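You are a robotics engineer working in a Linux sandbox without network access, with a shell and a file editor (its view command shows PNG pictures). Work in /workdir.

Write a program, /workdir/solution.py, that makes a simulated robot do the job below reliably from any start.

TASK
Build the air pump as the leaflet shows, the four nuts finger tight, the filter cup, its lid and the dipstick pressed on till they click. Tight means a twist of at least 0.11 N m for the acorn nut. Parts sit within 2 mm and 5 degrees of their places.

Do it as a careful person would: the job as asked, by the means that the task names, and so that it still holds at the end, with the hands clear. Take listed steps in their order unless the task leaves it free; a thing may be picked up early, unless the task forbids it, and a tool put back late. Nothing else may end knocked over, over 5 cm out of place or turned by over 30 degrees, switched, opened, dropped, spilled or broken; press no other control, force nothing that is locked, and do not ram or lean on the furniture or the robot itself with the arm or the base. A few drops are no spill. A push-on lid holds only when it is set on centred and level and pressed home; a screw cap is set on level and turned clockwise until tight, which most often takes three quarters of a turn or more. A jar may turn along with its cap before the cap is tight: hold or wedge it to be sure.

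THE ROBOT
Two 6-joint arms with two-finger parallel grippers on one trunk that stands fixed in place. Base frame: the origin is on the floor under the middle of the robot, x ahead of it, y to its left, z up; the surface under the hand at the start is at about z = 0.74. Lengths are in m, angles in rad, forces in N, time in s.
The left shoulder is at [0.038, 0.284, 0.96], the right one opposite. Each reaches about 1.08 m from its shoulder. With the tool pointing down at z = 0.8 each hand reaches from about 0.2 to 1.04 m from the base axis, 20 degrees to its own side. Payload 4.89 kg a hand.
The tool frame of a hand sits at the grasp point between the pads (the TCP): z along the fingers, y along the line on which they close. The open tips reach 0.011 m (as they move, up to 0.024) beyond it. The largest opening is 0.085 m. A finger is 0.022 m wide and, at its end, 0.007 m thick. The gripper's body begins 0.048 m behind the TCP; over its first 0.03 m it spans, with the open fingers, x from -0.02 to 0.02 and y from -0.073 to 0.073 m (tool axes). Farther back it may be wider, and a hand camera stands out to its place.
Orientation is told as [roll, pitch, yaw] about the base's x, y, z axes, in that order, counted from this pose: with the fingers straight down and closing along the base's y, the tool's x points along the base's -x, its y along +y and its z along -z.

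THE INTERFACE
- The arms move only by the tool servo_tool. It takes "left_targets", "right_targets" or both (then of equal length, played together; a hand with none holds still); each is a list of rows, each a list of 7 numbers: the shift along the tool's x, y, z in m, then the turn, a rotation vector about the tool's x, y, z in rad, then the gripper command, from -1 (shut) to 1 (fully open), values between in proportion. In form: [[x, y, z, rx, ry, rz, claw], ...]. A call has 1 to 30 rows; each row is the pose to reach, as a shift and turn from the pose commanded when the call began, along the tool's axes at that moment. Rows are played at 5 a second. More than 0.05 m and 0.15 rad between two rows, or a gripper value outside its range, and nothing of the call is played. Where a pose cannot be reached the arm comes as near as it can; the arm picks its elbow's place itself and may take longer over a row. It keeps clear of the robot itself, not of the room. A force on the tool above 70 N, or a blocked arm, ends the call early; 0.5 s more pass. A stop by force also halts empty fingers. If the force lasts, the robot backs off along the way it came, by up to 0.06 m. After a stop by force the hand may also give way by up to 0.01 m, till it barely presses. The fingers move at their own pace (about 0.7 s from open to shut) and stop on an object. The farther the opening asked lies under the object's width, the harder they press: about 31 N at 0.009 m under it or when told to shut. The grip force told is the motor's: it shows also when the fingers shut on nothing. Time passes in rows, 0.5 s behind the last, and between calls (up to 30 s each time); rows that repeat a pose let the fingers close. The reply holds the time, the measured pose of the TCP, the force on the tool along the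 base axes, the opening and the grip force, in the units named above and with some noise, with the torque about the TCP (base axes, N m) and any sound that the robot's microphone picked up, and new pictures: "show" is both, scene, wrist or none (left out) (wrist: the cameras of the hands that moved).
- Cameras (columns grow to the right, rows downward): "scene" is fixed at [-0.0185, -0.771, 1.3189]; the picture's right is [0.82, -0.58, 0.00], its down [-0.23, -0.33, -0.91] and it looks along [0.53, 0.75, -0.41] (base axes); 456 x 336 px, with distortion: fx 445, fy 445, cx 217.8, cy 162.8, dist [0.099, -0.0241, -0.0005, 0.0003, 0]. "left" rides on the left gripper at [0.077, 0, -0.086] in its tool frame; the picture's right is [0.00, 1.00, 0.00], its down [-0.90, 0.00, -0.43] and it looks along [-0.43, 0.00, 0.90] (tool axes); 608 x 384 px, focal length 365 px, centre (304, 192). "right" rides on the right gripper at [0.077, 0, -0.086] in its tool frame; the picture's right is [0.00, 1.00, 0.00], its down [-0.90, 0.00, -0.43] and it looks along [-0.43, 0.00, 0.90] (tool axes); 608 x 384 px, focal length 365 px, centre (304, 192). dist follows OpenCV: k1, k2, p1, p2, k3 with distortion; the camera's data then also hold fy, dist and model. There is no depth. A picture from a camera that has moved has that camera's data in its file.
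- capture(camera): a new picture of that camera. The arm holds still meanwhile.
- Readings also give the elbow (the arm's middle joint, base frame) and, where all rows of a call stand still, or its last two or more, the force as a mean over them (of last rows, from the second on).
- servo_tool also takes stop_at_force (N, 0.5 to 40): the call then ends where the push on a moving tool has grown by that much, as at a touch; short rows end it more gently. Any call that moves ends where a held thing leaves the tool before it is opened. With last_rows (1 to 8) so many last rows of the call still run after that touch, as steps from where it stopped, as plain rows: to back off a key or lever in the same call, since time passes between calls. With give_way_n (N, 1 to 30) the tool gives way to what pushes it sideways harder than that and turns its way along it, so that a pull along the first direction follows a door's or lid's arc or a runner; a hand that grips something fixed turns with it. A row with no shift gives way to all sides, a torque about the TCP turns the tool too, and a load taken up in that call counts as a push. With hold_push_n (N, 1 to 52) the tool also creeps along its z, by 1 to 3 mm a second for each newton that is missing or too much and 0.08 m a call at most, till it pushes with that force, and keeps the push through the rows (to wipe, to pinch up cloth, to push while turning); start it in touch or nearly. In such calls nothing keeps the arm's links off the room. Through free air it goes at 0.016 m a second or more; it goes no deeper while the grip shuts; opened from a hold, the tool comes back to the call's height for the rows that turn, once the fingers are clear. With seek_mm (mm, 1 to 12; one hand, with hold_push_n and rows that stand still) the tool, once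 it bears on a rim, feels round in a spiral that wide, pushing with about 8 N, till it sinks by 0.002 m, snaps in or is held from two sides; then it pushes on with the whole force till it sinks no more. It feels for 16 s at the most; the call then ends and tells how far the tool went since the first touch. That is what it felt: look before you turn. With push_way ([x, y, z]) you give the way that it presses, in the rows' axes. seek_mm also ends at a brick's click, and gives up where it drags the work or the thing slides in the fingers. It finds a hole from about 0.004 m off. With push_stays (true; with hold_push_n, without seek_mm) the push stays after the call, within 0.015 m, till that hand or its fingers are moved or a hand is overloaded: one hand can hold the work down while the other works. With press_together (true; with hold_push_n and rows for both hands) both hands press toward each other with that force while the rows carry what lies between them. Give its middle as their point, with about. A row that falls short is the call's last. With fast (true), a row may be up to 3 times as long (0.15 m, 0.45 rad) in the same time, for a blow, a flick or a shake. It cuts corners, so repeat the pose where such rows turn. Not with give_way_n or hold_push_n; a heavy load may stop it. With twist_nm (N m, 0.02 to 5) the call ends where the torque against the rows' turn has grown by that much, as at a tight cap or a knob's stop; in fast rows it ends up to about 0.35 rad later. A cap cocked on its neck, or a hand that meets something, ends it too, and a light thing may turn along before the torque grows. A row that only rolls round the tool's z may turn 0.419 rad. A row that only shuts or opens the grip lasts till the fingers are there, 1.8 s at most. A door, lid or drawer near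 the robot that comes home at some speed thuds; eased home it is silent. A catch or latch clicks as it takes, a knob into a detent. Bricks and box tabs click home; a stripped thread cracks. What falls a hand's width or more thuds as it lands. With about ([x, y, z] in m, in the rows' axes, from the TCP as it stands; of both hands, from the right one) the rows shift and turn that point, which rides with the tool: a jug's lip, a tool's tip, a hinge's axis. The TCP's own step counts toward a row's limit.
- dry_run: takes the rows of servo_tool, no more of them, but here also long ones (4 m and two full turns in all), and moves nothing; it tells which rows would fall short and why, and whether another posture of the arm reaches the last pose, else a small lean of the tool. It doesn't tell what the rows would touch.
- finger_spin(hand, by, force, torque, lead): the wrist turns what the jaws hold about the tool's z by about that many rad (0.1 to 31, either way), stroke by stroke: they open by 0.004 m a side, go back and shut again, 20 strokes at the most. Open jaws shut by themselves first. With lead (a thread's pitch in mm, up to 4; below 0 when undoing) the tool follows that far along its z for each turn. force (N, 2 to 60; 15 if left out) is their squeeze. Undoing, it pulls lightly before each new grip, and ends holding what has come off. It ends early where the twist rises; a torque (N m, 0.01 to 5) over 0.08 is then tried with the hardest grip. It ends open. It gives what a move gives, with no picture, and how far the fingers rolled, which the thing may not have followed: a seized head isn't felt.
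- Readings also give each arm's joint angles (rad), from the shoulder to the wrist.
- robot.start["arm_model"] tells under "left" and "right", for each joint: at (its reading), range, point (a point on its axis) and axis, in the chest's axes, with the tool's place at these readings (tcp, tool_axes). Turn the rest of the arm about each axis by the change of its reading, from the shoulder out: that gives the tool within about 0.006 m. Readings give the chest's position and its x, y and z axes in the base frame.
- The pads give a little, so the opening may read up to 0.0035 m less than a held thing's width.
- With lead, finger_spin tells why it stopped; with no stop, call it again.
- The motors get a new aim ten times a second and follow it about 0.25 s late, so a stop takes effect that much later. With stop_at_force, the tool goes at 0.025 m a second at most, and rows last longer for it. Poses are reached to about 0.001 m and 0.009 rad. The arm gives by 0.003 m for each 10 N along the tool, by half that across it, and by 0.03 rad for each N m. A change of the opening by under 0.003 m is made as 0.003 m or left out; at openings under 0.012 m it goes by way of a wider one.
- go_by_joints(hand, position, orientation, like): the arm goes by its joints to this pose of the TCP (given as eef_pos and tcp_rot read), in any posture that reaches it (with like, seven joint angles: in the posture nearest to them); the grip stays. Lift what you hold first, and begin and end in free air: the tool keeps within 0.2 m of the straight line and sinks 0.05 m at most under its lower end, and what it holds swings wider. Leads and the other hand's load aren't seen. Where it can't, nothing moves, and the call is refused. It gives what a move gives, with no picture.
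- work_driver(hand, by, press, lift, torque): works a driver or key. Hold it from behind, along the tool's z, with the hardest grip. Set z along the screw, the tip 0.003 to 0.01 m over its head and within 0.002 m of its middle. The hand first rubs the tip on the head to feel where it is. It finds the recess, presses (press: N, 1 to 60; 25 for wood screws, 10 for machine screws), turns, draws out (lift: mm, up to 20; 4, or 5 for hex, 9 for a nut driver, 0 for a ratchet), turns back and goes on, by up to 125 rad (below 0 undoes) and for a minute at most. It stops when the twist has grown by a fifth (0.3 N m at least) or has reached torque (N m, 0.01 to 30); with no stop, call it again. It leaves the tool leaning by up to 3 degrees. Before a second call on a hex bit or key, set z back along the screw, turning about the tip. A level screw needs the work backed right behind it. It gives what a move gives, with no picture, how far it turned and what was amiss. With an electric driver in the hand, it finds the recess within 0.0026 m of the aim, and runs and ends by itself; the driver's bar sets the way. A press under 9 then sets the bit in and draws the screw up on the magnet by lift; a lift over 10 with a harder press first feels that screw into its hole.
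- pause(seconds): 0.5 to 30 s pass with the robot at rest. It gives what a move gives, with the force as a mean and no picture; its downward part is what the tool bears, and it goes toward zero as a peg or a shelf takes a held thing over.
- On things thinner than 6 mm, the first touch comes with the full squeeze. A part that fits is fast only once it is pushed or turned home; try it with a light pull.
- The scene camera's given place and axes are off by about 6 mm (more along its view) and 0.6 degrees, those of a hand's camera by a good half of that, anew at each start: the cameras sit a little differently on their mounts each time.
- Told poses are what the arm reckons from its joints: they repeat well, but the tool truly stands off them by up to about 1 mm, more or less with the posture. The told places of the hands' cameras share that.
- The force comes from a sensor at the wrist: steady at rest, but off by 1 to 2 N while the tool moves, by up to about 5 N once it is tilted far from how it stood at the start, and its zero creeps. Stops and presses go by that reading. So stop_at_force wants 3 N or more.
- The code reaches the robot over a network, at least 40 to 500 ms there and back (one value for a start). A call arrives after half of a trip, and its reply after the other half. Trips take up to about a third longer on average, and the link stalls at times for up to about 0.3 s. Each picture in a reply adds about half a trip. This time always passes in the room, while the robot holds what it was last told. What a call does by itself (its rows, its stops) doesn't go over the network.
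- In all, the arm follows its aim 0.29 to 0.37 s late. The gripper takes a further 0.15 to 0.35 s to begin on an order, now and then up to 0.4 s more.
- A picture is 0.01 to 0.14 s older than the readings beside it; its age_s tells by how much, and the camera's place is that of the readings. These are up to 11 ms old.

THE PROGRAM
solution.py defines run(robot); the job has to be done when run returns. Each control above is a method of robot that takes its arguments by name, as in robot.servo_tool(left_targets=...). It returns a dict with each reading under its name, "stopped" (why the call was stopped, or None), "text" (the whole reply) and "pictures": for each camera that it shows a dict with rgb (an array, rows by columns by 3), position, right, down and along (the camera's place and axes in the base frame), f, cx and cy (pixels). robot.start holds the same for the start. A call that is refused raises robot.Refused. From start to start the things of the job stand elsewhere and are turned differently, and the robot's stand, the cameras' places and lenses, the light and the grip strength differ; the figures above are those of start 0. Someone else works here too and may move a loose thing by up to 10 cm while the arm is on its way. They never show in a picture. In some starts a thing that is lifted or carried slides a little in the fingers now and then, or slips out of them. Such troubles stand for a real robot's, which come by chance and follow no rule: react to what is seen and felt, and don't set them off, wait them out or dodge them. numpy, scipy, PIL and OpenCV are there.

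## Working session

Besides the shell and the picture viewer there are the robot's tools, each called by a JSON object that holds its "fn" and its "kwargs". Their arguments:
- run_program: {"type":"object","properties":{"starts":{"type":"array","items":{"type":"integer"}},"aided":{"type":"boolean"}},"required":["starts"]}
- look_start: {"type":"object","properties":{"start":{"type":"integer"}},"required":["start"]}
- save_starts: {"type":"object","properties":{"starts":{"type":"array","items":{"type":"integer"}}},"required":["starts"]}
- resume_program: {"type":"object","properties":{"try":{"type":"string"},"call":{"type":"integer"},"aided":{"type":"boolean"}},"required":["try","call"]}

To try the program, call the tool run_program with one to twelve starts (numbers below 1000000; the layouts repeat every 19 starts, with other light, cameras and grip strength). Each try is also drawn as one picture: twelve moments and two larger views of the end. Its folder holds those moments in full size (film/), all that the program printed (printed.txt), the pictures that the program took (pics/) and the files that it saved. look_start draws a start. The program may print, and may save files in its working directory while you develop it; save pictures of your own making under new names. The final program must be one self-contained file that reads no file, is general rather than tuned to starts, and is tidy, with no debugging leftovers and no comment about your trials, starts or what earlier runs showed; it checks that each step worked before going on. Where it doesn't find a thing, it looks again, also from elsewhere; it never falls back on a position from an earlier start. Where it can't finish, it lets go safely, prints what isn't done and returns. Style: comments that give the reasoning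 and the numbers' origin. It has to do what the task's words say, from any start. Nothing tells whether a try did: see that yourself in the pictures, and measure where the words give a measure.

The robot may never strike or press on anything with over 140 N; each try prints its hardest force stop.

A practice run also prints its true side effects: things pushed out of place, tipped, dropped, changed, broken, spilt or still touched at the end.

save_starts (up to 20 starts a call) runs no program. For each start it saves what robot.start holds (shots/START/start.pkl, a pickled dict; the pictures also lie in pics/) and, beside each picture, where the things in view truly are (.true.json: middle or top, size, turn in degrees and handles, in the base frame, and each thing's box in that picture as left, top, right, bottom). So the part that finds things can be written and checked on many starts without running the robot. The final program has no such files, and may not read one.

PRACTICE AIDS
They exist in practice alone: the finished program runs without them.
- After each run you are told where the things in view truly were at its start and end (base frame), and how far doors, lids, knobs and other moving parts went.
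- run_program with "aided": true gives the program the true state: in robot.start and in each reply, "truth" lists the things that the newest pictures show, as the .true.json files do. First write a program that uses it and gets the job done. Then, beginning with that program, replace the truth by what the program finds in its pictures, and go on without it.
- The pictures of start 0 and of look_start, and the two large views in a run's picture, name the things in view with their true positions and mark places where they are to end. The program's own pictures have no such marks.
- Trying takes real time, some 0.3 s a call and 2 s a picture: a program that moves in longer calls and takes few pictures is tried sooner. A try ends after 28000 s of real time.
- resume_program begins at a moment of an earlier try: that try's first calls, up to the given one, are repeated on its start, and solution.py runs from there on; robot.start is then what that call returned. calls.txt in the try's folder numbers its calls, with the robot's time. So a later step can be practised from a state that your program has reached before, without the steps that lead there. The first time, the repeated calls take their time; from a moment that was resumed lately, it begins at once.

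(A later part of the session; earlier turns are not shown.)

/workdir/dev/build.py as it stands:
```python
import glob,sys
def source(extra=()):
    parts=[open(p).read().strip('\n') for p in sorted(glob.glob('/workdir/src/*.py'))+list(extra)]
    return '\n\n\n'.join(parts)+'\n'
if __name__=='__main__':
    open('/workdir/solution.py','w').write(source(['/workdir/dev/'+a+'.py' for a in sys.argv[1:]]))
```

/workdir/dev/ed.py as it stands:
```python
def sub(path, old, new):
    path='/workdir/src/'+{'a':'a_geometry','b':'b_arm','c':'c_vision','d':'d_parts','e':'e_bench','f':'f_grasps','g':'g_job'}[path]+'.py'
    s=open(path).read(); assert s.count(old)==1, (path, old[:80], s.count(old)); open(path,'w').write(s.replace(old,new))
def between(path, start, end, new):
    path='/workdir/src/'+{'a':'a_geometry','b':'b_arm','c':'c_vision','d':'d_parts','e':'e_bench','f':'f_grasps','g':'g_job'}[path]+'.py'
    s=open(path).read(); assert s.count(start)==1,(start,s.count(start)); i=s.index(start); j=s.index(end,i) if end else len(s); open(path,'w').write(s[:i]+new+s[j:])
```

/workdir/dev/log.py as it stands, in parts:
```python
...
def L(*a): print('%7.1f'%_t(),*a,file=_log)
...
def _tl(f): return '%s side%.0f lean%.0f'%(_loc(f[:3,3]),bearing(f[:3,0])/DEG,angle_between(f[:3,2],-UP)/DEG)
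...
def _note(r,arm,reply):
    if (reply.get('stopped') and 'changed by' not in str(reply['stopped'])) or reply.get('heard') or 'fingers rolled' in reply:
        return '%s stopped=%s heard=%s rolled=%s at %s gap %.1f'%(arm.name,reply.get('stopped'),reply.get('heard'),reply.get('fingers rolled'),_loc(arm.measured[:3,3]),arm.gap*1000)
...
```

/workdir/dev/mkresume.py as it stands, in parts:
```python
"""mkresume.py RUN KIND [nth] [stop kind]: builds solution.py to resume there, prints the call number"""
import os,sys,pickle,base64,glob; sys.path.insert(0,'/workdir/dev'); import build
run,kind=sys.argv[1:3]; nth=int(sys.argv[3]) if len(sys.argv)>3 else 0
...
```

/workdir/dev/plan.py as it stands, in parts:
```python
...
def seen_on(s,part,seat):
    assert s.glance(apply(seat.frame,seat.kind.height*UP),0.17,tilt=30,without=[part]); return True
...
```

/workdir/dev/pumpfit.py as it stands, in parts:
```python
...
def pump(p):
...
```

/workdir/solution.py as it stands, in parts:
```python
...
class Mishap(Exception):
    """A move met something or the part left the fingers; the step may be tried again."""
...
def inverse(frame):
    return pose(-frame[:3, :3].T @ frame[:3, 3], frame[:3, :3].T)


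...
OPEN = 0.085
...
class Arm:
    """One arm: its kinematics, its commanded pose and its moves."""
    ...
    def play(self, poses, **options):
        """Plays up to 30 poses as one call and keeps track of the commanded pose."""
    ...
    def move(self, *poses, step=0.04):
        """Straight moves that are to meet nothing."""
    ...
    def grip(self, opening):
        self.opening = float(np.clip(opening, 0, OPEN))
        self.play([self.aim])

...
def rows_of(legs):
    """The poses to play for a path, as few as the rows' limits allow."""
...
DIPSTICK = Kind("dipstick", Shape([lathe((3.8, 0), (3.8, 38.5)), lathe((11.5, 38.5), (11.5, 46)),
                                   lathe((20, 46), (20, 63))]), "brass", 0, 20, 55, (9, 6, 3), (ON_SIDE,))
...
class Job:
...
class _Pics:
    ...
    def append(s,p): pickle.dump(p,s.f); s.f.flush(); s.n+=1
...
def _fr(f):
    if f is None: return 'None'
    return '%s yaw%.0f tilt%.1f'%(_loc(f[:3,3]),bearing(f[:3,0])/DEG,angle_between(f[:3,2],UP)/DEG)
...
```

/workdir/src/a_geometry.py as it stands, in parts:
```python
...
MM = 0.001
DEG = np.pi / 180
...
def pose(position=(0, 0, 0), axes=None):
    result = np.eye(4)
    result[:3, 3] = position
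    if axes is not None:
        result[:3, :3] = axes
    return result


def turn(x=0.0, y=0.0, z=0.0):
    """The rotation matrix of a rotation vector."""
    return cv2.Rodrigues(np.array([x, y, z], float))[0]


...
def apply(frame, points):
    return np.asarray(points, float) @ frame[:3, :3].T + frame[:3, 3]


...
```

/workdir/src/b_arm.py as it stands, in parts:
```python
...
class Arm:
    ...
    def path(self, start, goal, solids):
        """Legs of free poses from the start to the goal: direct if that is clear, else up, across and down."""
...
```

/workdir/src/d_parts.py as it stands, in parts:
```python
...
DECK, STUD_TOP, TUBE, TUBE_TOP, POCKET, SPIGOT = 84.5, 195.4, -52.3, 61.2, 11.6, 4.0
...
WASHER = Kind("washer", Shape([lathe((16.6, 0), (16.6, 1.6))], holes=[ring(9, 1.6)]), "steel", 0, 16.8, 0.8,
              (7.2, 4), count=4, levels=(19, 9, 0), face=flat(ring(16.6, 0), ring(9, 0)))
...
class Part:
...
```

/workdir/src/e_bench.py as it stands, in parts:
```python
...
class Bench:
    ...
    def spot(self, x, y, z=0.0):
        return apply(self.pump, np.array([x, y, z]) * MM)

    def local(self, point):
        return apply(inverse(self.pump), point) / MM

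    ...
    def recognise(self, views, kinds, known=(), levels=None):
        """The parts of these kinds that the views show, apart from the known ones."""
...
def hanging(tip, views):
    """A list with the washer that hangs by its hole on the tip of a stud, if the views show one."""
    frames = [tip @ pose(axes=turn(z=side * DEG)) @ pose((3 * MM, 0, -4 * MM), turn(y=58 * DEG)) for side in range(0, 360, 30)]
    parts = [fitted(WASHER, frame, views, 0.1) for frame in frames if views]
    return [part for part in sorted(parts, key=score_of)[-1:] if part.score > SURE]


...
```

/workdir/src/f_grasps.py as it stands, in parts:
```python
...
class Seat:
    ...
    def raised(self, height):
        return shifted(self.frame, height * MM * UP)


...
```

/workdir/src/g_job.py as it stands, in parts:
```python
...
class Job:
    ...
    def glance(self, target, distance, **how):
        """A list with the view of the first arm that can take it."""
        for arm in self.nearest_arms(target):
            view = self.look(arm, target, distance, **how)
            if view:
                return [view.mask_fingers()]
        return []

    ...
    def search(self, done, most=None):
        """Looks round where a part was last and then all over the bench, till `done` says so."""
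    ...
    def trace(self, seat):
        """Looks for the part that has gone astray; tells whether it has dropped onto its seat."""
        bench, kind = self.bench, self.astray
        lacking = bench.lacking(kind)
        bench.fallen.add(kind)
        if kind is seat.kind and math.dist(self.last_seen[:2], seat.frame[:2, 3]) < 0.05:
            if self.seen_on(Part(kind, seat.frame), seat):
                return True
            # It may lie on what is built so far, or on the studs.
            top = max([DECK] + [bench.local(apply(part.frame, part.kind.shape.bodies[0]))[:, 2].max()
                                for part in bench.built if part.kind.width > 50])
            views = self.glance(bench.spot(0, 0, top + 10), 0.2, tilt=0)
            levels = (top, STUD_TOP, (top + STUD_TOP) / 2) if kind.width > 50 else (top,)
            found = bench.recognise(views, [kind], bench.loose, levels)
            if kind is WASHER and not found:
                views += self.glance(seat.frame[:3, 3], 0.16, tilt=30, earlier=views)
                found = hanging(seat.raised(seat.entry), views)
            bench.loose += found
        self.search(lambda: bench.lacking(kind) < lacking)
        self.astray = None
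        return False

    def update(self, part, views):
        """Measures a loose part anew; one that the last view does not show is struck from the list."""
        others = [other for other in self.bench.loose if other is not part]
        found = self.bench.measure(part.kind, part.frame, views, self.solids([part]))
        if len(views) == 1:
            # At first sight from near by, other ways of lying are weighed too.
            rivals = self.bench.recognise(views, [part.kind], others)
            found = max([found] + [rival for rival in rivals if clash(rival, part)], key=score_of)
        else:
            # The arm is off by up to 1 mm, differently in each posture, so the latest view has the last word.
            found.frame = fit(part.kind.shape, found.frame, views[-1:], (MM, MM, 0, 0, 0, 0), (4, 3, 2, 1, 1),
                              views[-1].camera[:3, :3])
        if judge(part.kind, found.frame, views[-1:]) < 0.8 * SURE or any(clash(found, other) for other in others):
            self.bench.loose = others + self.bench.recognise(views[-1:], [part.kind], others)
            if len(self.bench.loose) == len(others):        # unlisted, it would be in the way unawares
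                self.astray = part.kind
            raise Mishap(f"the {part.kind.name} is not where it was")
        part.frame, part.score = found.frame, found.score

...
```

View /workdir/v/a.png

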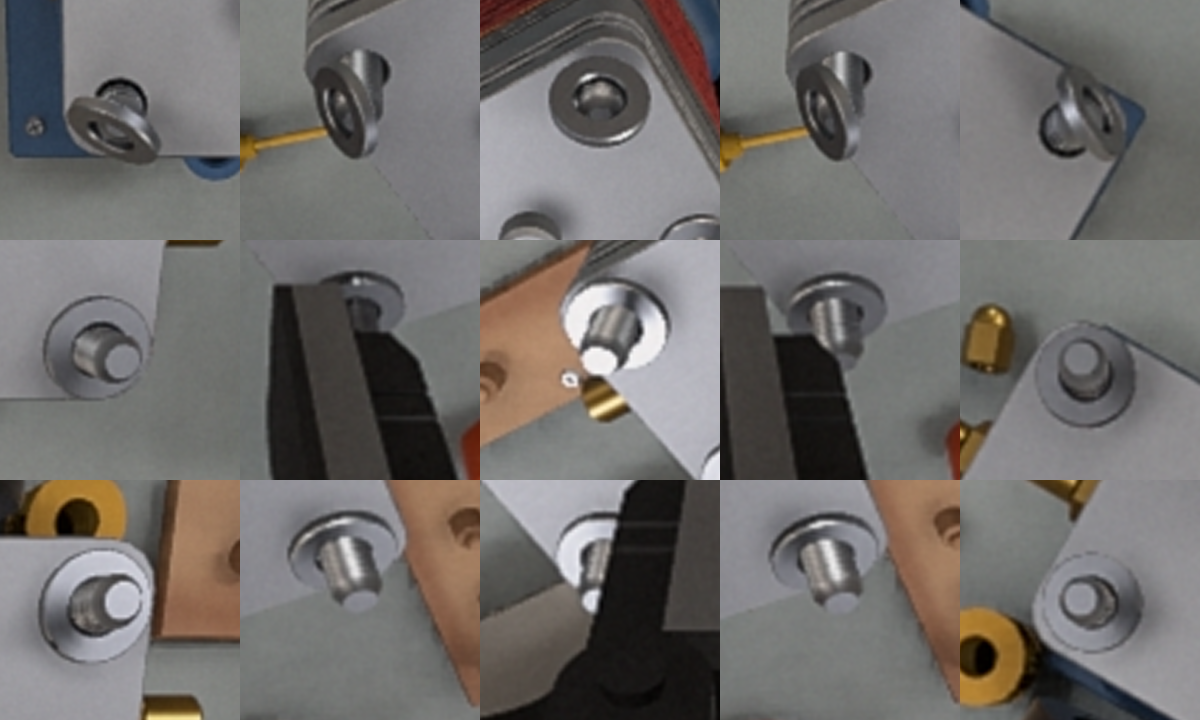

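```bash
cd /workdir && cat dev/ed.py && cat > /tmp/e2.py <<'EOF'
import sys; sys.path.insert(0,'/workdir/dev')
from ed import *
between('g','''        bench, kind = self.bench, self.astray
        lacking = bench.lacking(kind)''','''    def update(self''','''        bench, kind = self.bench, self.astray
        lacking = bench.lacking(kind)
        bench.fallen.add(kind)
        at_seat = kind is seat.kind and math.dist(self.last_seen[:2], seat.frame[:2, 3]) < 0.05
        if at_seat:
            if self.seen_on(Part(kind, seat.frame), seat):
                return True
            # It may lie on what is built so far, or on the studs.
            top = max([DECK] + [bench.local(apply(part.frame, part.kind.shape.bodies[0]))[:, 2].max()
                                for part in bench.built if part.kind.width > 50])
            levels = (top, STUD_TOP, (top + STUD_TOP) / 2) if kind.width > 50 else (top,)
            bench.loose += bench.recognise(self.glance(bench.spot(0, 0, top + 10), 0.2, tilt=0), [kind], bench.loose, levels)
        self.search(lambda: bench.lacking(kind) < lacking)
        if at_seat and kind is WASHER and bench.lacking(kind) == lacking:
            # Among the head's edges this is easily imagined, so it is believed only if nothing else is left.
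            tip, views = seat.raised(seat.entry), []
            for tilt in (0, 30, 30):
                views += self.glance(tip[:3, 3], 0.16, tilt=tilt, earlier=views)
            bench.loose += hanging(tip, views)
        self.astray = None
        return False

''')
sub('e',"pose((3 * MM, 0, -4 * MM), turn(y=58 * DEG))","pose((3.6 * MM, 0, -3 * MM), turn(y=60 * DEG))")
EOF
python3 /tmp/e2.py && cat dev/log.py dev/plan.py dev/resume.py dev/mkresume.py
```

```text
def sub(path, old, new):
    path='/workdir/src/'+{'a':'a_geometry','b':'b_arm','c':'c_vision','d':'d_parts','e':'e_bench','f':'f_grasps','g':'g_job'}[path]+'.py'
    s=open(path).read(); assert s.count(old)==1, (path, old[:80], s.count(old)); open(path,'w').write(s.replace(old,new))
def between(path, start, end, new):
    path='/workdir/src/'+{'a':'a_geometry','b':'b_arm','c':'c_vision','d':'d_parts','e':'e_bench','f':'f_grasps','g':'g_job'}[path]+'.py'
    s=open(path).read(); assert s.count(start)==1,(start,s.count(start)); i=s.index(start); j=s.index(end,i) if end else len(s); open(path,'w').write(s[:i]+new+s[j:])
# ---- development harness ----
import pickle, time, traceback, gzip
_log=open('log.txt','w',buffering=1); _J=[None]; _truth={}
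class _Pics:
    n=0; f=open('pics.pkl','wb')
    def __len__(s): return s.n
    def append(s,p): pickle.dump(p,s.f); s.f.flush(); s.n+=1
_pics=_Pics()
np.set_printoptions(precision=1,suppress=True,linewidth=200)
def _t():
    j=_J[0]; return max(a.reply['time_s'] for a in j.arms) if j else 0
def L(*a): print('%7.1f'%_t(),*a,file=_log)
def _loc(p):
    b=_J[0].bench; return b.local(p) if b else np.array(p)*1000
def _fr(f):
    if f is None: return 'None'
    return '%s yaw%.0f tilt%.1f'%(_loc(f[:3,3]),bearing(f[:3,0])/DEG,angle_between(f[:3,2],UP)/DEG)
def _tl(f): return '%s side%.0f lean%.0f'%(_loc(f[:3,3]),bearing(f[:3,0])/DEG,angle_between(f[:3,2],-UP)/DEG)
def _true(kind,frame,reply=None):
    T=[t for t in (reply or _J[0].busy.reply).get('truth') or [] if kind.name in t['name']]
    if not T: return 'truth -'
    T=[t for t in T if np.linalg.norm(frame[:3,3]-t['centre'])<.12] or T
    c=apply(frame,(kind.shape.corners.min(0)+kind.shape.corners.max(0))/2)
    t=min(T,key=lambda t:np.linalg.norm(c-t['centre'])); return 'err%s tilt%s'%((c-t['centre'])*1000,t['tilt'])
def _wrap(owner,name,after=None,before=None):
    f=owner[name] if isinstance(owner,dict) else getattr(owner,name)
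    def g(*a,**k):
        if before: before(*a,**k)
        t=time.process_time()
        try: r=f(*a,**k)
        except Exception as e:
            L('  !',name,type(e).__name__,e)
            if not isinstance(e,(Mishap,Failed)): L(traceback.format_exc())
            raise
        if after:
            s=after(r,*a,**k)
            if s is not None: L(name,s,'[%.1fs]'%(time.process_time()-t) if time.process_time()-t>1 else '')
        return r
    if isinstance(owner,dict): owner[name]=g
    else: setattr(owner,name,g)
def _note(r,arm,reply):
    if (reply.get('stopped') and 'changed by' not in str(reply['stopped'])) or reply.get('heard') or 'fingers rolled' in reply:
        return '%s stopped=%s heard=%s rolled=%s at %s gap %.1f'%(arm.name,reply.get('stopped'),reply.get('heard'),reply.get('fingers rolled'),_loc(arm.measured[:3,3]),arm.gap*1000)
_wrap(Arm,'note',_note)
def _play(r,arm,poses,**o):
    if 'hold_push_n' in o:
        said=[l for l in arm.reply['text'].split('\n') if not l.startswith(('left_','right_','chest','time_s','truth'))]
        return '%s F%s at %s %s'%({k:v for k,v in o.items() if k!='push_way'},np.array(arm.reading('ft_force')),_loc(arm.measured[:3,3]),' | '.join(said)[:300])
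_wrap(Arm,'play',_play)
def _pic(v,arm):
    import inspect
    tag=([f.function for f in inspect.stack(0) if f.function in ('look_in_hand','take','seen_on','search','trace','fetch','find','survey','find_pump')]+['other'])[0]
    j=_J[0]; v.number=len(_pics); p=dict(arm.reply['pictures'][arm.name])
    _pics.append(dict(tag=tag,hand=arm.name,pic=p,position=arm.measured[:3,3],gap=arm.gap,mount=arm.mount,truth=arm.reply.get('truth'),t=_t(),seat=getattr(j,'_seat',None),
        held=None if not j.held else (j.held.kind.name,j.hold.tool,j.hold.rough),pump=j.bench.pump if j.bench else None))
_wrap(Arm,'picture',_pic)
_wrap(Arm,'feel',lambda r,arm,s,f,**k:'%s by %.1f -> %s F%s'%(r,np.linalg.norm(s)*1000,_loc(arm.measured[:3,3]),np.array(arm.reading('ft_force'))))
_wrap(Arm,'grip',lambda r,arm,o:'ask %.1f gap %.1f force %.0f'%(o*1000,arm.gap*1000,arm.reading('gripper_force')))
_wrap(Arm,'settle',lambda r,arm,g,**k:'left %s'%((g[:3,3]-arm.measured[:3,3])*1000))
_wrap(Arm,'ease',lambda r,arm,*a:'F%s at %s'%(np.array(arm.reading('ft_force'))-arm.unloaded,_loc(arm.measured[:3,3])))
_wrap(Job,'find_pump',lambda r,j:_fr(r))
def _dump(j):
    b=j.bench
    return dict(pump=b.pump,fittings=b.fittings,loose=[(p.kind.name,p.frame,p.score) for p in b.loose],built=[(p.kind.name,p.frame) for p in b.built],
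                arms=[dict(mount=a.mount,offset=a.offset,aim=a.aim,opening=a.opening) for a in j.arms],busy=j.busy and j.busy.name)
def _survey(r,j):
    pickle.dump(dict(_dump(j),start={k:v for k,v in j.robot.start.items() if k!='pictures'}),open('bench.pkl','wb'))
    return 'pump %s yaw %.2f offsets %s found %d missing %s weak %s'%(j.bench.pump[:3,3]*1000,bearing(j.bench.pump[:3,0])/DEG,[a.offset*1000 for a in j.arms],len(j.bench.loose),
        [k.name for k in KINDS if sum(p.kind is k for p in j.bench.loose)<k.count],[(p.kind.name,round(p.score,2)) for p in j.bench.loose if p.score<.6])
_wrap(Job,'survey',_survey)
def _begin(j,seat):
    j._seat=(seat.kind.name,seat.frame); L('=====',seat.kind.name,'calls',_calls[0]); _states.append(dict(_dump(j),call=_calls[0],name=seat.kind.name)); pickle.dump(_states,open('states.pkl','wb'))
    if seat.kind.name==STOP_AT: raise Failed('stop')
_states=[]; _calls=[0]
_wrap(Job,'install',None,_begin)
def _choose(r,j,parts,seat,*a):
    t,p,s=r
    if not t: return 'NONE '+_fr(p.frame)
    return '%s %s straight=%s cost %.1f open %.0f pick %s place %s'%(t.arm.name,'rough'*t.hold.rough+'pinch'*t.hold.pinch,s,t.cost,t.opening*1000,_tl(p.frame@t.hold.tool),_tl(t.goal@t.hold.tool))
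_wrap(Job,'choose',_choose)
_wrap(Job,'update',lambda r,j,p,v:'#%d %s score %.2f %s'%(v[-1].number,_fr(p.frame),p.score,_true(p.kind,p.frame)))
def _inf(r,kind,frame,view):
    d=inverse(view.tool)@r@inverse(inverse(view.tool)@frame); w=kind.waist*MM*UP
    return '#%d moved(tool) %s rot %s support %.2f (was %.2f) %s'%(view.number,(apply(r,w)-apply(frame,w))@view.tool[:3,:3]*1000,rotation_vector(d[:3,:3])/DEG,view.support(kind.shape,r),view.support(kind.shape,frame),_true(kind,r))
_wrap(globals(),'in_fingers',_inf)
_wrap(Job,'lower',lambda r,j,seat,goal:'%s lacking %.1f goal over seat %.1f'%(r,((j.busy.measured@inverse(j.hold.tool))[2,3]-goal[2,3])*1000,(goal[2,3]-seat.frame[2,3])*1000))
_wrap(Job,'screw_on',lambda r,j:str(r))
_wrap(Job,'tamp',lambda r,j,p,seat:'done')
_wrap(Job,'put_down',lambda r,j,g:_fr(j.bench.loose[-1].frame))
_wrap(Job,'bring',lambda r,j,g:'at '+_tl(g)); _wrap(Job,'trace',lambda r,j,seat:str(r),lambda j,seat:L('trace from',_loc(j.last_seen))); _wrap(Job,'confirm',lambda r,j,s,c:None)
def _rec(r,b,views,kinds,known=(),levels=None):
    if known is b.loose and r: return '#%s '%[getattr(v,'number',0) for v in views]+'; '.join('%s %s %.2f %s'%(p.kind.name,_fr(p.frame),p.score,_true(p.kind,p.frame)) for p in r)
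_wrap(Bench,'recognise',_rec)
_wrap(Job,'find',lambda r,j,k:None); _wrap(Job,'recover',lambda r,j:'ok')
_wrap(Job,'seen_on',lambda r,j,p,seat:'#%d %s seat:%s'%(len(_pics)-1,r and 'off %s tilt %.1f'%((p.frame[:3,3]-seat.frame[:3,3])*1000,angle_between(p.frame[:3,2],UP)/DEG),_true(seat.kind,seat.frame)))
_init=Job.__init__
def _init2(self,robot): _init(self,robot); _J[0]=self
Job.__init__=_init2
class _Counted:
    def __init__(s,r): s._r=r
    def __getattr__(s,n):
        f=getattr(s._r,n)
        if n in ('servo_tool','finger_spin','pause','capture','go_by_joints'):
            def g(*a,**k): _calls[0]+=1; return f(*a,**k)
            return g
        return f
_run=run
STOP_AT=None
def run(robot):
    try: _run(_Counted(robot))
    except Exception: L(traceback.format_exc()); print(traceback.format_exc()[-600:])
    L('end, cpu %.0f calls %d pics %d'%(time.process_time(),_calls[0],len(_pics)))
"""kinematic dry run of the whole job on a saved bench"""
from env import *
import types
def load(path):
    D=pickle.load(open(path,'rb')); robot=types.SimpleNamespace(start=D['start'],Refused=KeyError)
    j=Job(robot); j.bench=Bench(D['pump']); j.bench.fittings=D['fittings']; K={k.name:k for k in KINDS}
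    j.bench.board,j.bench.strip=(shifted(f[0],-4.5*MM*UP) for f in D['fittings'][:2])
    j.bench.loose=[Part(K[n],f,s) for n,f,s in D['loose']]
    for a,d in zip(j.arms,D['arms']): a.mount,a.aim,a.opening=d['mount'],d['aim'],d['opening']
    for a in j.arms: a.aim=pose((0.35,0.7*a.side,1.12),tool_axes(np.pi))
    j.busy=[a for a in j.arms if a.name==D['busy']][0]; return j
J=[None]; TIME=[0]
def play(self,poses,**o):
    self.aim=poses[-1]; TIME[0]+=.2*len(poses)+.9
    assert all(self.joints(p) is not None for p in poses), 'unreachable'
    return False
Arm.play=play; Arm.measured=property(lambda s:getattr(s,'aim',np.eye(4))); Arm.gap=property(lambda s:getattr(s,'fake',.085))
def grip(s,o): s.fake=o+.01 if o<s.opening else o; s.opening=min(o,OPEN)
Arm.grip=grip; Arm.force=lambda s:np.zeros(3)
Arm.picture=lambda s:types.SimpleNamespace(mask_fingers=lambda:None,eye=(s.aim@s.mount)[:3,3])
Job.update=lambda *a:None; Job.look_in_hand=lambda s:None
def seen_on(s,part,seat):
    assert s.glance(apply(seat.frame,seat.kind.height*UP),0.17,tilt=30,without=[part]); return True
Job.seen_on=seen_on
def lower(s,seat,goal): s.busy.play([goal@s.hold.tool]); s.busy.clicks+=1; return True
Job.lower=lower
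def screw_on(s): s.held=s.busy.load=None; s.busy.opening=.022; s.busy.move(shifted(s.busy.aim,.025*UP)); return True
Job.screw_on=screw_on
def feel(s,shift,f,**k): s.play([shifted(s.aim,shift*(0.55 if abs(shift[2]+.02)<1e-9 else 1))]); return False
Arm.feel=feel; Arm.press=lambda s,f,**k:None
_c=Job.choose; N=[0]
def choose(s,parts,seat,*a):
    t0=time.time(); r=t,p,st=_c(s,parts,seat,*a); N[0]+=1
    tl=lambda f:'side%4.0f lean%3.0f'%(bearing(f[:3,0])/DEG,angle_between(f[:3,2],-UP)/DEG)
    if not t: print('  NONE',p.kind.name,s.bench.local(p.waist).round())
    elif (N[0]%2==0 or a) and (VERBOSE or t.cost>(4.5 if st else 7.5)): print('  %-15s %s %-5s %s cost %.1f open %2.0f %s pick %s %s place %s %s %.1fs'%(p.kind.name,'seat ' if st else 'bench',t.arm.name,'rough'*t.hold.rough+'pinch'*t.hold.pinch,t.cost,t.opening/MM,'ov%.0f'%(depth_of(p.kind,t.hold)/MM),s.bench.local(p.waist).round(),tl(p.frame@t.hold.tool),'+%.0f'%((t.goal[2,3]-seat.frame[2,3])/MM) if st else s.bench.local(t.goal[:3,3]).round(),tl(t.goal@t.hold.tool),time.time()-t0),flush=True)
    return r
Job.choose=choose
def find(s,kind):
    p=[p for p in s.bench.loose if p.kind is kind]
    if not p: raise Failed('missing '+kind.name)
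    return p
Job.find=find
_tr=Arm.travel
def travel(s,goal,solids):
    try: _tr(s,goal,solids)
    except Mishap:
        hand=gripper_balls(s.opening)+([] if s.load is None else [s.load]); print('  NOWAY',s.name,s.aim[:3,3],goal[:3,3],s.joints(s.aim),s.joints(goal))
        if VERBOSE:
            for t in (s.aim,goal): print('   ',[round(solids.clearance(moved_balls(t,g))/MM,1) for g in hand],s.clearance(t,[],solids)/MM,'up',[round(s.clearance(shifted(t,h*UP),hand,solids)/MM,1) for h in (0,.01,.02,.04,.08,.13,.2,.3)],'back',[round(s.clearance(backed(t,h),hand,solids)/MM,1) for h in (.01,.02,.04,.08,.13,.2,.3)])
        raise
Arm.travel=travel
_br=Job.bring
def bring(s,goal):
    rows=[]; arm=s.busy; p0=Arm.play; a0=arm.aim
    def pl(a,poses,**o): rows.extend(poses); return p0(a,poses,**o)
    Arm.play=pl; t0=time.time()
    try: _br(s,goal)
    finally: Arm.play=p0
    z=np.array([s.bench.local(apply(r@inverse(s.hold.tool),s.held.kind.shape.corners))[:,2].min() for r in rows]); HIGH.append((len(z),(z>90).sum()))
    if VERBOSE: print('      bring %d rows, %d high, z'%(len(z),(z>90).sum()),z.round().astype(int).tolist()[::2],'%.1fs'%(time.time()-t0))
Job.bring=bring; HIGH=[]
VERBOSE='-v' in sys.argv
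def one(path):
    import io,contextlib
    out=io.StringIO()
    with contextlib.redirect_stdout(out):
        j=load(glob.glob('/workdir/runs/%s/bench2.pkl'%path)[0]); t=time.time(); print(path,j.bench.pump[:2,3]); TIME[0]=N[0]=0
        try: j.build(); j.withdraw()
        except Failed as e: print('  FAILED',e)
        print('  cpu %.0f sim %.0f transfers %d rows/high %s'%(time.time()-t,TIME[0],N[0]//2,np.sum(HIGH,0))); HIGH.clear()
if __name__=='__main__':
    from multiprocessing import Pool
    paths=[a for a in sys.argv[1:] if a!='-v']
    if paths==['all']: paths=list({int(p.split('start')[1].split('/')[0])%19:p.split('/')[3] for p in sorted(glob.glob('/workdir/runs/*/bench2.pkl'))}.values())
    with Pool(2) as p:
        for o in p.imap(one,paths): print(o,end='',flush=True)
# ---- resume from a logged state ----
import base64
_S=pickle.loads(base64.b64decode(RESUME))
_run3=run
def run(robot):
    class R:
        start={**_S['start'],**robot.start}
        def __getattr__(s,n): return getattr(robot,n)
    K={k.name:k for k in KINDS}; todo=[Part(K[n],f) for n,f in _S['built']]; _calls[0]=_S['call']
    def survey(j):
        j.bench=Bench(_S['pump']); j.bench.fittings=_S['fittings']; j.bench.board,j.bench.strip=(shifted(f[0],-4.5*MM*UP) for f in _S['fittings'][:2]); j.bench.loose=[Part(K[n],f,s) for n,f,s in _S['loose']]
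        for a,d in zip(j.arms,_S['arms']): a.mount,a.offset,a.aim,a.opening=d['mount'],d['offset'],d['aim'],d['opening']; a.sureness=3
        j.busy=[a for a in j.arms if a.name==_S['busy']][0]
        pickle.dump(dict(_dump(j),start=_S['start']),open('bench0.pkl','wb'))
    Job.survey=survey; inst=Job.install
    def install(j,seat):
        if not todo and seat.kind.name in SKIP: todo.append(Part(seat.kind,seat.frame))
        if not todo: return inst(j,seat)
        j.bench.built.append(todo.pop(0)); return j.bench.built[-1].frame
    Job.install=install
    _run3(R())
"""mkresume.py RUN KIND [nth] [stop kind]: builds solution.py to resume there, prints the call number"""
import os,sys,pickle,base64,glob; sys.path.insert(0,'/workdir/dev'); import build
run,kind=sys.argv[1:3]; nth=int(sys.argv[3]) if len(sys.argv)>3 else 0
S=[s for s in pickle.load(open('/workdir/runs/%s/states.pkl'%run,'rb')) if s['name']==kind][nth]
B=pickle.load(open(glob.glob('/workdir/runs/%s/bench*.pkl'%run)[0],'rb')); S['start']=B['start']; S['fittings']=B['fittings']
open('/workdir/dev/_state.py','w').write('RESUME=%r\nSTOP_AT=%r\nSKIP=%r\n'%(base64.b64encode(pickle.dumps(S)),sys.argv[4] if len(sys.argv)>4 else None,os.environ.get('SKIP','').split(',')))
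open('/workdir/solution.py','w').write(build.source(['/workdir/dev/%s.py'%n for n in ('log','_state','resume')])); print('call',S['call'])
```

```bash
cd /workdir && grep -h -o -E ".{0,80}(leant|hardest press).{0,100}" runs/029_start19[68]/*.txt | sort | uniq -c | head; ls runs/029_start198; python3 - <<'EOF'
p='/workdir/dev/log.py'; s=open(p).read()
s=s.replace("def _note(r,arm,reply):\n","_lean=[None]\ndef _note(r,arm,reply):\n    said=[l for l in str(reply.get('text')).split('\\n') if 'leant' in l or 'hardest press' in l]\n    if said and said!=_lean[0]: _lean[0]=said; L('LEAN',said,arm.name,_tl(arm.measured))\n")
open(p,'w').write(s)
EOF
cd dev; time OMP_NUM_THREADS=1 timeout 570 python3 plan.py all > /tmp/plan.txt 2>&1; cut -c1-170 /tmp/plan.txt | head -70
```

```text
      2    3.8 205.1] right joints allow a turn about the tool's z of: [4.014, -1.92] | hardest press of base, trunk or arm so far: 77 N 
      1    4.  210.2] right joints allow a turn about the tool's z of: [4.014, -1.92] | hardest press of base, trunk or arm so far: 77 N 
      1    4.2 226.7] right joints allow a turn about the tool's z of: [3.84, -2.269] | hardest press of base, trunk or arm so far: 77 N 
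      1    4.4 103.8] right joints allow a turn about the tool's z of: [2.094, -3.84] | hardest press of base, trunk or arm so far: 77 N 
      1   3.6 226.6] right joints allow a turn about the tool's z of: [3.665, -2.269] | hardest press of base, trunk or arm so far: 78 N | stops so far: 1 
      1   3.7 207. ] right joints allow a turn about the tool's z of: [3.665, -2.269] | hardest press of base, trunk or arm so far: 78 N | stops so far: 1 
      2   3.8 205.1] right joints allow a turn about the tool's z of: [3.665, -2.269] | hardest press of base, trunk or arm so far: 78 N | stops so far: 1 
      1  right tool went since the first touch: [0.0, -0.0006, -0.0081] | heard: snap | hardest press of base, trunk or arm so far: 78 N | stops so far: 1 | stopped in row 6 (right hand): it sank and b
      1 -312.6   33.8] left joints allow a turn about the tool's z of: [2.094, -3.84] | hardest press of base, trunk or arm so far: 77 N 
      1 .491] | the right tool went since the first touch: [-0.0056, 0.0001, -0.0118] | hardest press of base, trunk or arm so far: 77 N | stopped in row 6 (right hand): it sank and bears again, or is 
bench.pkl
calls.txt
film
film.png
log.txt
pics
pics.pkl
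printed.txt
solution.py
states.pkl
018_start10 [0.54 0.13]
  acorn nut       bench left   cost 8.1 open 28 ov10 pick [ -61. -192.    7.] side -90 lean 36 place [-125. -150.    0.] side -90 lean 54 0.4s
  acorn nut       bench right  cost 7.7 open 28 ov10 pick [-108. -430.    7.] side  72 lean 36 place [-125. -150.    0.] side 110 lean 54 0.5s
  dipstick        seat  right  cost 5.5 open 32 ov16 pick [-114. -230.   10.] side-166 lean 36 place +2 side-164 lean 54 0.3s
  cpu 87 sim 644 transfers 25 rows/high [402 219]
018_start12 [0.79 0.23]
  NONE filter element [ 96. -40.  17.]
  NONE filter element [ 96. -40.  17.]
  NONE dipstick [ 86. -16.  10.]
  NONE filter element [ 96. -40.  17.]
  filter element  bench left  rough cost 9.0 open 46 ov11 pick [ 96. -40.  17.] side-170 lean 12 place [ -65. -150.    0.] side -35 lean 12 9.1s
  NONE dipstick [ 86. -16.  10.]
  NONE dipstick [ 86. -16.  10.]
  NONE dipstick [ 86. -16.  10.]
  dipstick        bench left  rough cost 13.4 open 16 ov6 pick [ 86. -16.  10.] side -90 lean 54 place [-140.   55.   10.] side -86 lean 54 3.3s
  dipstick        seat  right  cost 6.0 open 32 ov16 pick [-140.    0.   10.] side  90 lean 36 place +2 side-180 lean 54 0.3s
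  cpu 122 sim 762 transfers 31 rows/high [423 216]
018_start14 [ 0.44 -0.02]
  acorn nut       bench right  cost 7.8 open 28 ov12 pick [-110. -222.    7.] side 102 lean 54 place [-110. -225.    0.] side 130 lean 36 0.2s
  acorn nut       bench left   cost 8.2 open 28 ov10 pick [-140.   45.    7.] side  45 lean 36 place [-140.   45.    0.] side-130 lean 54 0.3s
  acorn nut       bench right  cost 8.3 open 28 ov12 pick [-140.  -45.    7.] side 135 lean 54 place [-140.  -45.    0.] side-170 lean 36 0.4s
  acorn nut       bench right  cost 7.8 open 28 ov10 pick [ -50. -240.    7.] side  45 lean 36 place [ -50. -240.    0.] side  90 lean 54 0.5s
  dipstick        seat  right  cost 5.5 open 32 ov16 pick [ -50. -180.   10.] side 135 lean 45 place +0 side-180 lean 45 0.4s
  cpu 78 sim 727 transfers 28 rows/high [462 223]
018_start15 [0.49 0.03]
  acorn nut       bench left   cost 7.7 open 28 ov10 pick [-76. -89.   7.] side-176 lean 36 place [-140.  -45.    0.] side -90 lean 54 0.4s
  acorn nut       bench right  cost 7.7 open 28 ov10 pick [ -80. -240.    7.] side  45 lean 36 place [ -50. -180.    0.] side  90 lean 54 0.3s
  dipstick        seat  left   cost 5.5 open 32 ov16 pick [-147. -133.   10.] side -91 lean 36 place +2 side 180 lean 54 0.4s
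  cpu 65 sim 666 transfers 27 rows/high [404 207]
023_start103 [0.54 0.08]
  acorn nut       bench right  cost 7.6 open 28 ov10 pick [ -34. -337.    7.] side-112 lean 36 place [ -80. -165.    0.] side 130 lean 54 0.3s
  dipstick        seat  right  cost 6.0 open 32 ov16 pick [ -91. -270.   10.] side -14 lean 36 place +2 side 180 lean 54 0.1s
  cpu 85 sim 664 transfers 28 rows/high [414 244]
023_start104 [ 0.44 -0.07]
  acorn nut       bench right  cost 9.6 open 28 ov11 pick [-106. -338.    7.] side 168 lean 45 place [ -35. -285.    0.] side 110 lean 45 0.6s
  acorn nut       bench left  rough cost 8.0 open 34 ov10 pick [74. 60.  7.] side  30 lean 18 place [100.  81.   7.] side 136 lean 18 4.4s
  acorn nut       bench left   cost 7.6 open 28 ov10 pick [100.  90.   7.] side  90 lean 36 place [-140.   30.    0.] side-110 lean 54 0.5s
  acorn nut       bench right  cost 7.7 open 28 ov10 pick [-140. -120.    7.] side  90 lean 36 place [-140. -120.    0.] side 130 lean 54 0.6s
  dipstick        seat  right  cost 6.8 open 32 ov16 pick [ -50. -150.   12.] side 141 lean 50 place +0 side 180 lean 54 0.2s
  cpu 77 sim 633 transfers 26 rows/high [445 234]
023_start106 [ 0.44 -0.02]
  acorn nut       bench left   cost 7.6 open 28 ov10 pick [-170.  -15.    7.] side  45 lean 36 place [-155.  -15.    0.] side-110 lean 54 0.7s
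  dipstick        seat  right  cost 5.4 open 32 ov16 pick [-140.  -75.   10.] side 135 lean 45 place +0 side-180 lean 45 0.4s
  cpu 107 sim 731 transfers 31 rows/high [413 212]
027_start168 [0.49 0.03]
  valve plate     seat  right  cost 5.5 open 85 ov14 pick [-37. 196.  24.] side 179 lean 14 place +4 side-180 lean  9 0.4s
  acorn nut       bench right  cost 7.8 open 28 ov10 pick [-148. -105.    7.] side -39 lean 36 place [-140. -135.    0.] side 110 lean 54 0.5s
  acorn nut       bench right  cost 7.6 open 28 ov10 pick [-194. -285.    7.] side 115 lean 36 place [-170. -255.    0.] side 130 lean 54 0.2s
  acorn nut       bench right  cost 7.7 open 28 ov10 pick [ -50. -240.    7.] side  45 lean 36 place [ -50. -225.    0.] side  90 lean 54 0.4s
  dipstick        seat  right  cost 5.6 open 32 ov16 pick [ -50. -150.   10.] side -45 lean 36 place +2 side-180 lean 54 0.2s
  NOWAY right [ 0.47 -0.13  0.82] [ 0.41 -0.09  0.8 ] [0.27 0.33 2.07 2.27 1.44 0.79] [ 0.76  0.47  2.18  2.67  2.2  -1.6 ]
Trying again: the right hand has no free way.
  dipstick        seat  right  cost 5.4 open 32 ov16 pick [ -50. -150.   10.] side  90 lean 36 place +2 side-180 lean 54 0.4s
  cpu 69 sim 660 transfers 28 rows/high [426 213]
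027_start169 [ 0.59 -0.02]
  copper gasket   seat  right  cost 5.5 open 85 ov18 pick [-36. 319.  21.] side-179 lean  4 place +12 side 180 lean 18 0.3s
  valve plate     seat  right  cost 5.2 open 85 ov10 pick [-36. 194.  23.] side-177 lean 20 place +3 side 180 lean  0 0.3s
  acorn nut       bench right  cost 7.6 open 28 ov10 pick [ -95. -315.    7.] side  90 lean 36 place [ -95. -315.    0.] side  70 lean 54 0.2s
  dipstick        seat  right  cost 5.4 open 32 ov16 pick [ -95. -135.   10.] side -45 lean 36 place +2 side 180 lean 54 0.2s
  cpu 69 sim 681 transfers 29 rows/high [446 228]
023_start113 [0.44 0.08]
  acorn nut       bench right  cost 8.9 open 28 ov10 pick [ -21. -314.    7.] side 122 lean 36 place [ -50. -330.    0.] side  90 lean 54 0.2s
  acorn nut       bench right  cost 8.1 open 28 ov10 pick [ -50. -330.    7.] side  45 lean 36 place [ -50. -330.    0.] side  90 lean 54 0.3s
  acorn nut       bench right  cost 8.8 open 28 ov12 pick [-140.  -45.    7.] side 135 lean 54 place [-140.  -45.    0.] side-110 lean 36 0.4s
  acorn nut       bench left   cost 8.0 open 28 ov10 pick [-140.  -30.    7.] side -90 lean 36 place [-140.   30.    0.] side-110 lean 54 0.4s
  dipstick        seat  right  cost 6.6 open 32 ov16 pick [ -89. -111.   10.] side   4 lean 36 place +24 side-150 lean 54 0.2s
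  cpu 64 sim 701 transfers 27 rows/high [431 229]
024_start121 [0.69 0.03]
  acorn nut       bench right  cost 8.3 open 28 ov11 pick [ -86. -218.    7.] side-159 lean 45 place [ -65. -195.    0.] side-170 lean 45 0.3s
  dipstick        seat  right  cost 7.1 open 32 ov16 pick [ -49. -335.   10.] side-151 lean 36 place +0 side 180 lean 54 0.1s
real	9m30.013s
user	0m0.344s
sys	0m0.069s
```

```bash
cd /workdir && tail -n +70 /tmp/plan.txt | grep -v "acorn nut" | cut -c1-170; ls runs/*/bench2.pkl | tr '\n' ' '; pgrep -fa plan.py
```

```text
  dipstick        seat  right  cost 7.1 open 32 ov16 pick [ -49. -335.   10.] side-151 lean 36 place +0 side 180 lean 54 0.1s
  cpu 64 sim 631 transfers 26 rows/high [433 210]
024_start127 [ 0.59 -0.02]
  dipstick        seat  right  cost 5.2 open 32 ov16 pick [ -65. -189.   10.] side-152 lean 36 place +2 side 180 lean 54 0.2s
  cpu 48 sim 580 transfers 25 rows/high [398 227]
027_start153 [ 0.44 -0.02]
  dipstick        seat  right  cost 4.9 open 32 ov16 pick [-110. -255.   10.] side 137 lean 42 place +0 side 180 lean 45 0.3s
  cpu 84 sim 673 transfers 29 rows/high [424 212]
026_start133 [0.54 0.08]
  dipstick        seat  right  cost 4.6 open 32 ov16 pick [-137. -137.   11.] side  68 lean 35 place +0 side 180 lean 45 0.3s
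  cpu 64 sim 650 transfers 27 rows/high [390 205]
runs/018_start10/bench2.pkl runs/018_start12/bench2.pkl runs/018_start14/bench2.pkl runs/018_start15/bench2.pkl runs/023_start103/bench2.pkl runs/023_start104/bench2.pkl runs/023_start106/bench2.pkl runs/023_start111/bench2.pkl runs/023_start112/bench2.pkl runs/023_start113/bench2.pkl runs/024_start121/bench2.pkl runs/024_start127/bench2.pkl runs/025_start115/bench2.pkl runs/026_start133/bench2.pkl runs/026_start135/bench2.pkl runs/026_start136/bench2.pkl runs/026_start137/bench2.pkl runs/026_start138/bench2.pkl runs/026_start139/bench2.pkl runs/027_start153/bench2.pkl runs/027_start168/bench2.pkl runs/027_start169/bench2.pkl 
```

```bash
cd /workdir && cat > dev/chaos.py <<'EOF'
# ---- practice of recoveries: lets parts fall once, or fits only the dipstick ----
_rng=np.random.default_rng()
DROP={'base gasket':1,'copper gasket':1,'head gasket':1,'valve plate':.5,'intake valve':.5,'outlet valve':.5,'finned cylinder':.3,'cylinder head':.3}
STOP_AT='washer'
_inst=Job.install; _todrop=[False]
def _install(j,seat):
    if j.bench.pump[0,3]>.77 and j.bench.pump[1,3]>.2 and seat.kind is not DIPSTICK:
        j.bench.built.append(Part(seat.kind,seat.frame)); return seat.frame
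    _todrop[0]=_rng.random()<DROP.get(seat.kind.name,0)
    return _inst(j,seat)
Job.install=_install
_bring=Job.bring
def _bring2(j,goal):
    if not _todrop[0]: return _bring(j,goal)
    _todrop[0]=False; arm=j.busy; stops=[]; tr=Arm.travel; aim=arm.aim; rows=[]
    def fake(a,g,s): 
        legs=a.path(a.aim,g,s); rows.extend(rows_of(legs)); a.aim=g
    Arm.travel=fake
    try: _bring(j,goal)
    finally: Arm.travel=tr; arm.aim=aim
    n=_rng.integers(1,len(rows)); arm.move(*rows[:n]); o=arm.opening
    L('DROPPING at',_fr(arm.aim@inverse(j.hold.tool)),n,'of',len(rows))
    arm.grip(min(OPEN,j.hold.width+.012)); arm.play([arm.aim]*2); arm.grip(o)
    raise Mishap('let fall')
Job.bring=_bring2
EOF
python3 dev/build.py log chaos && python3 -c "import ast;ast.parse(open('/workdir/solution.py').read())"
```

```text
(no output)
```

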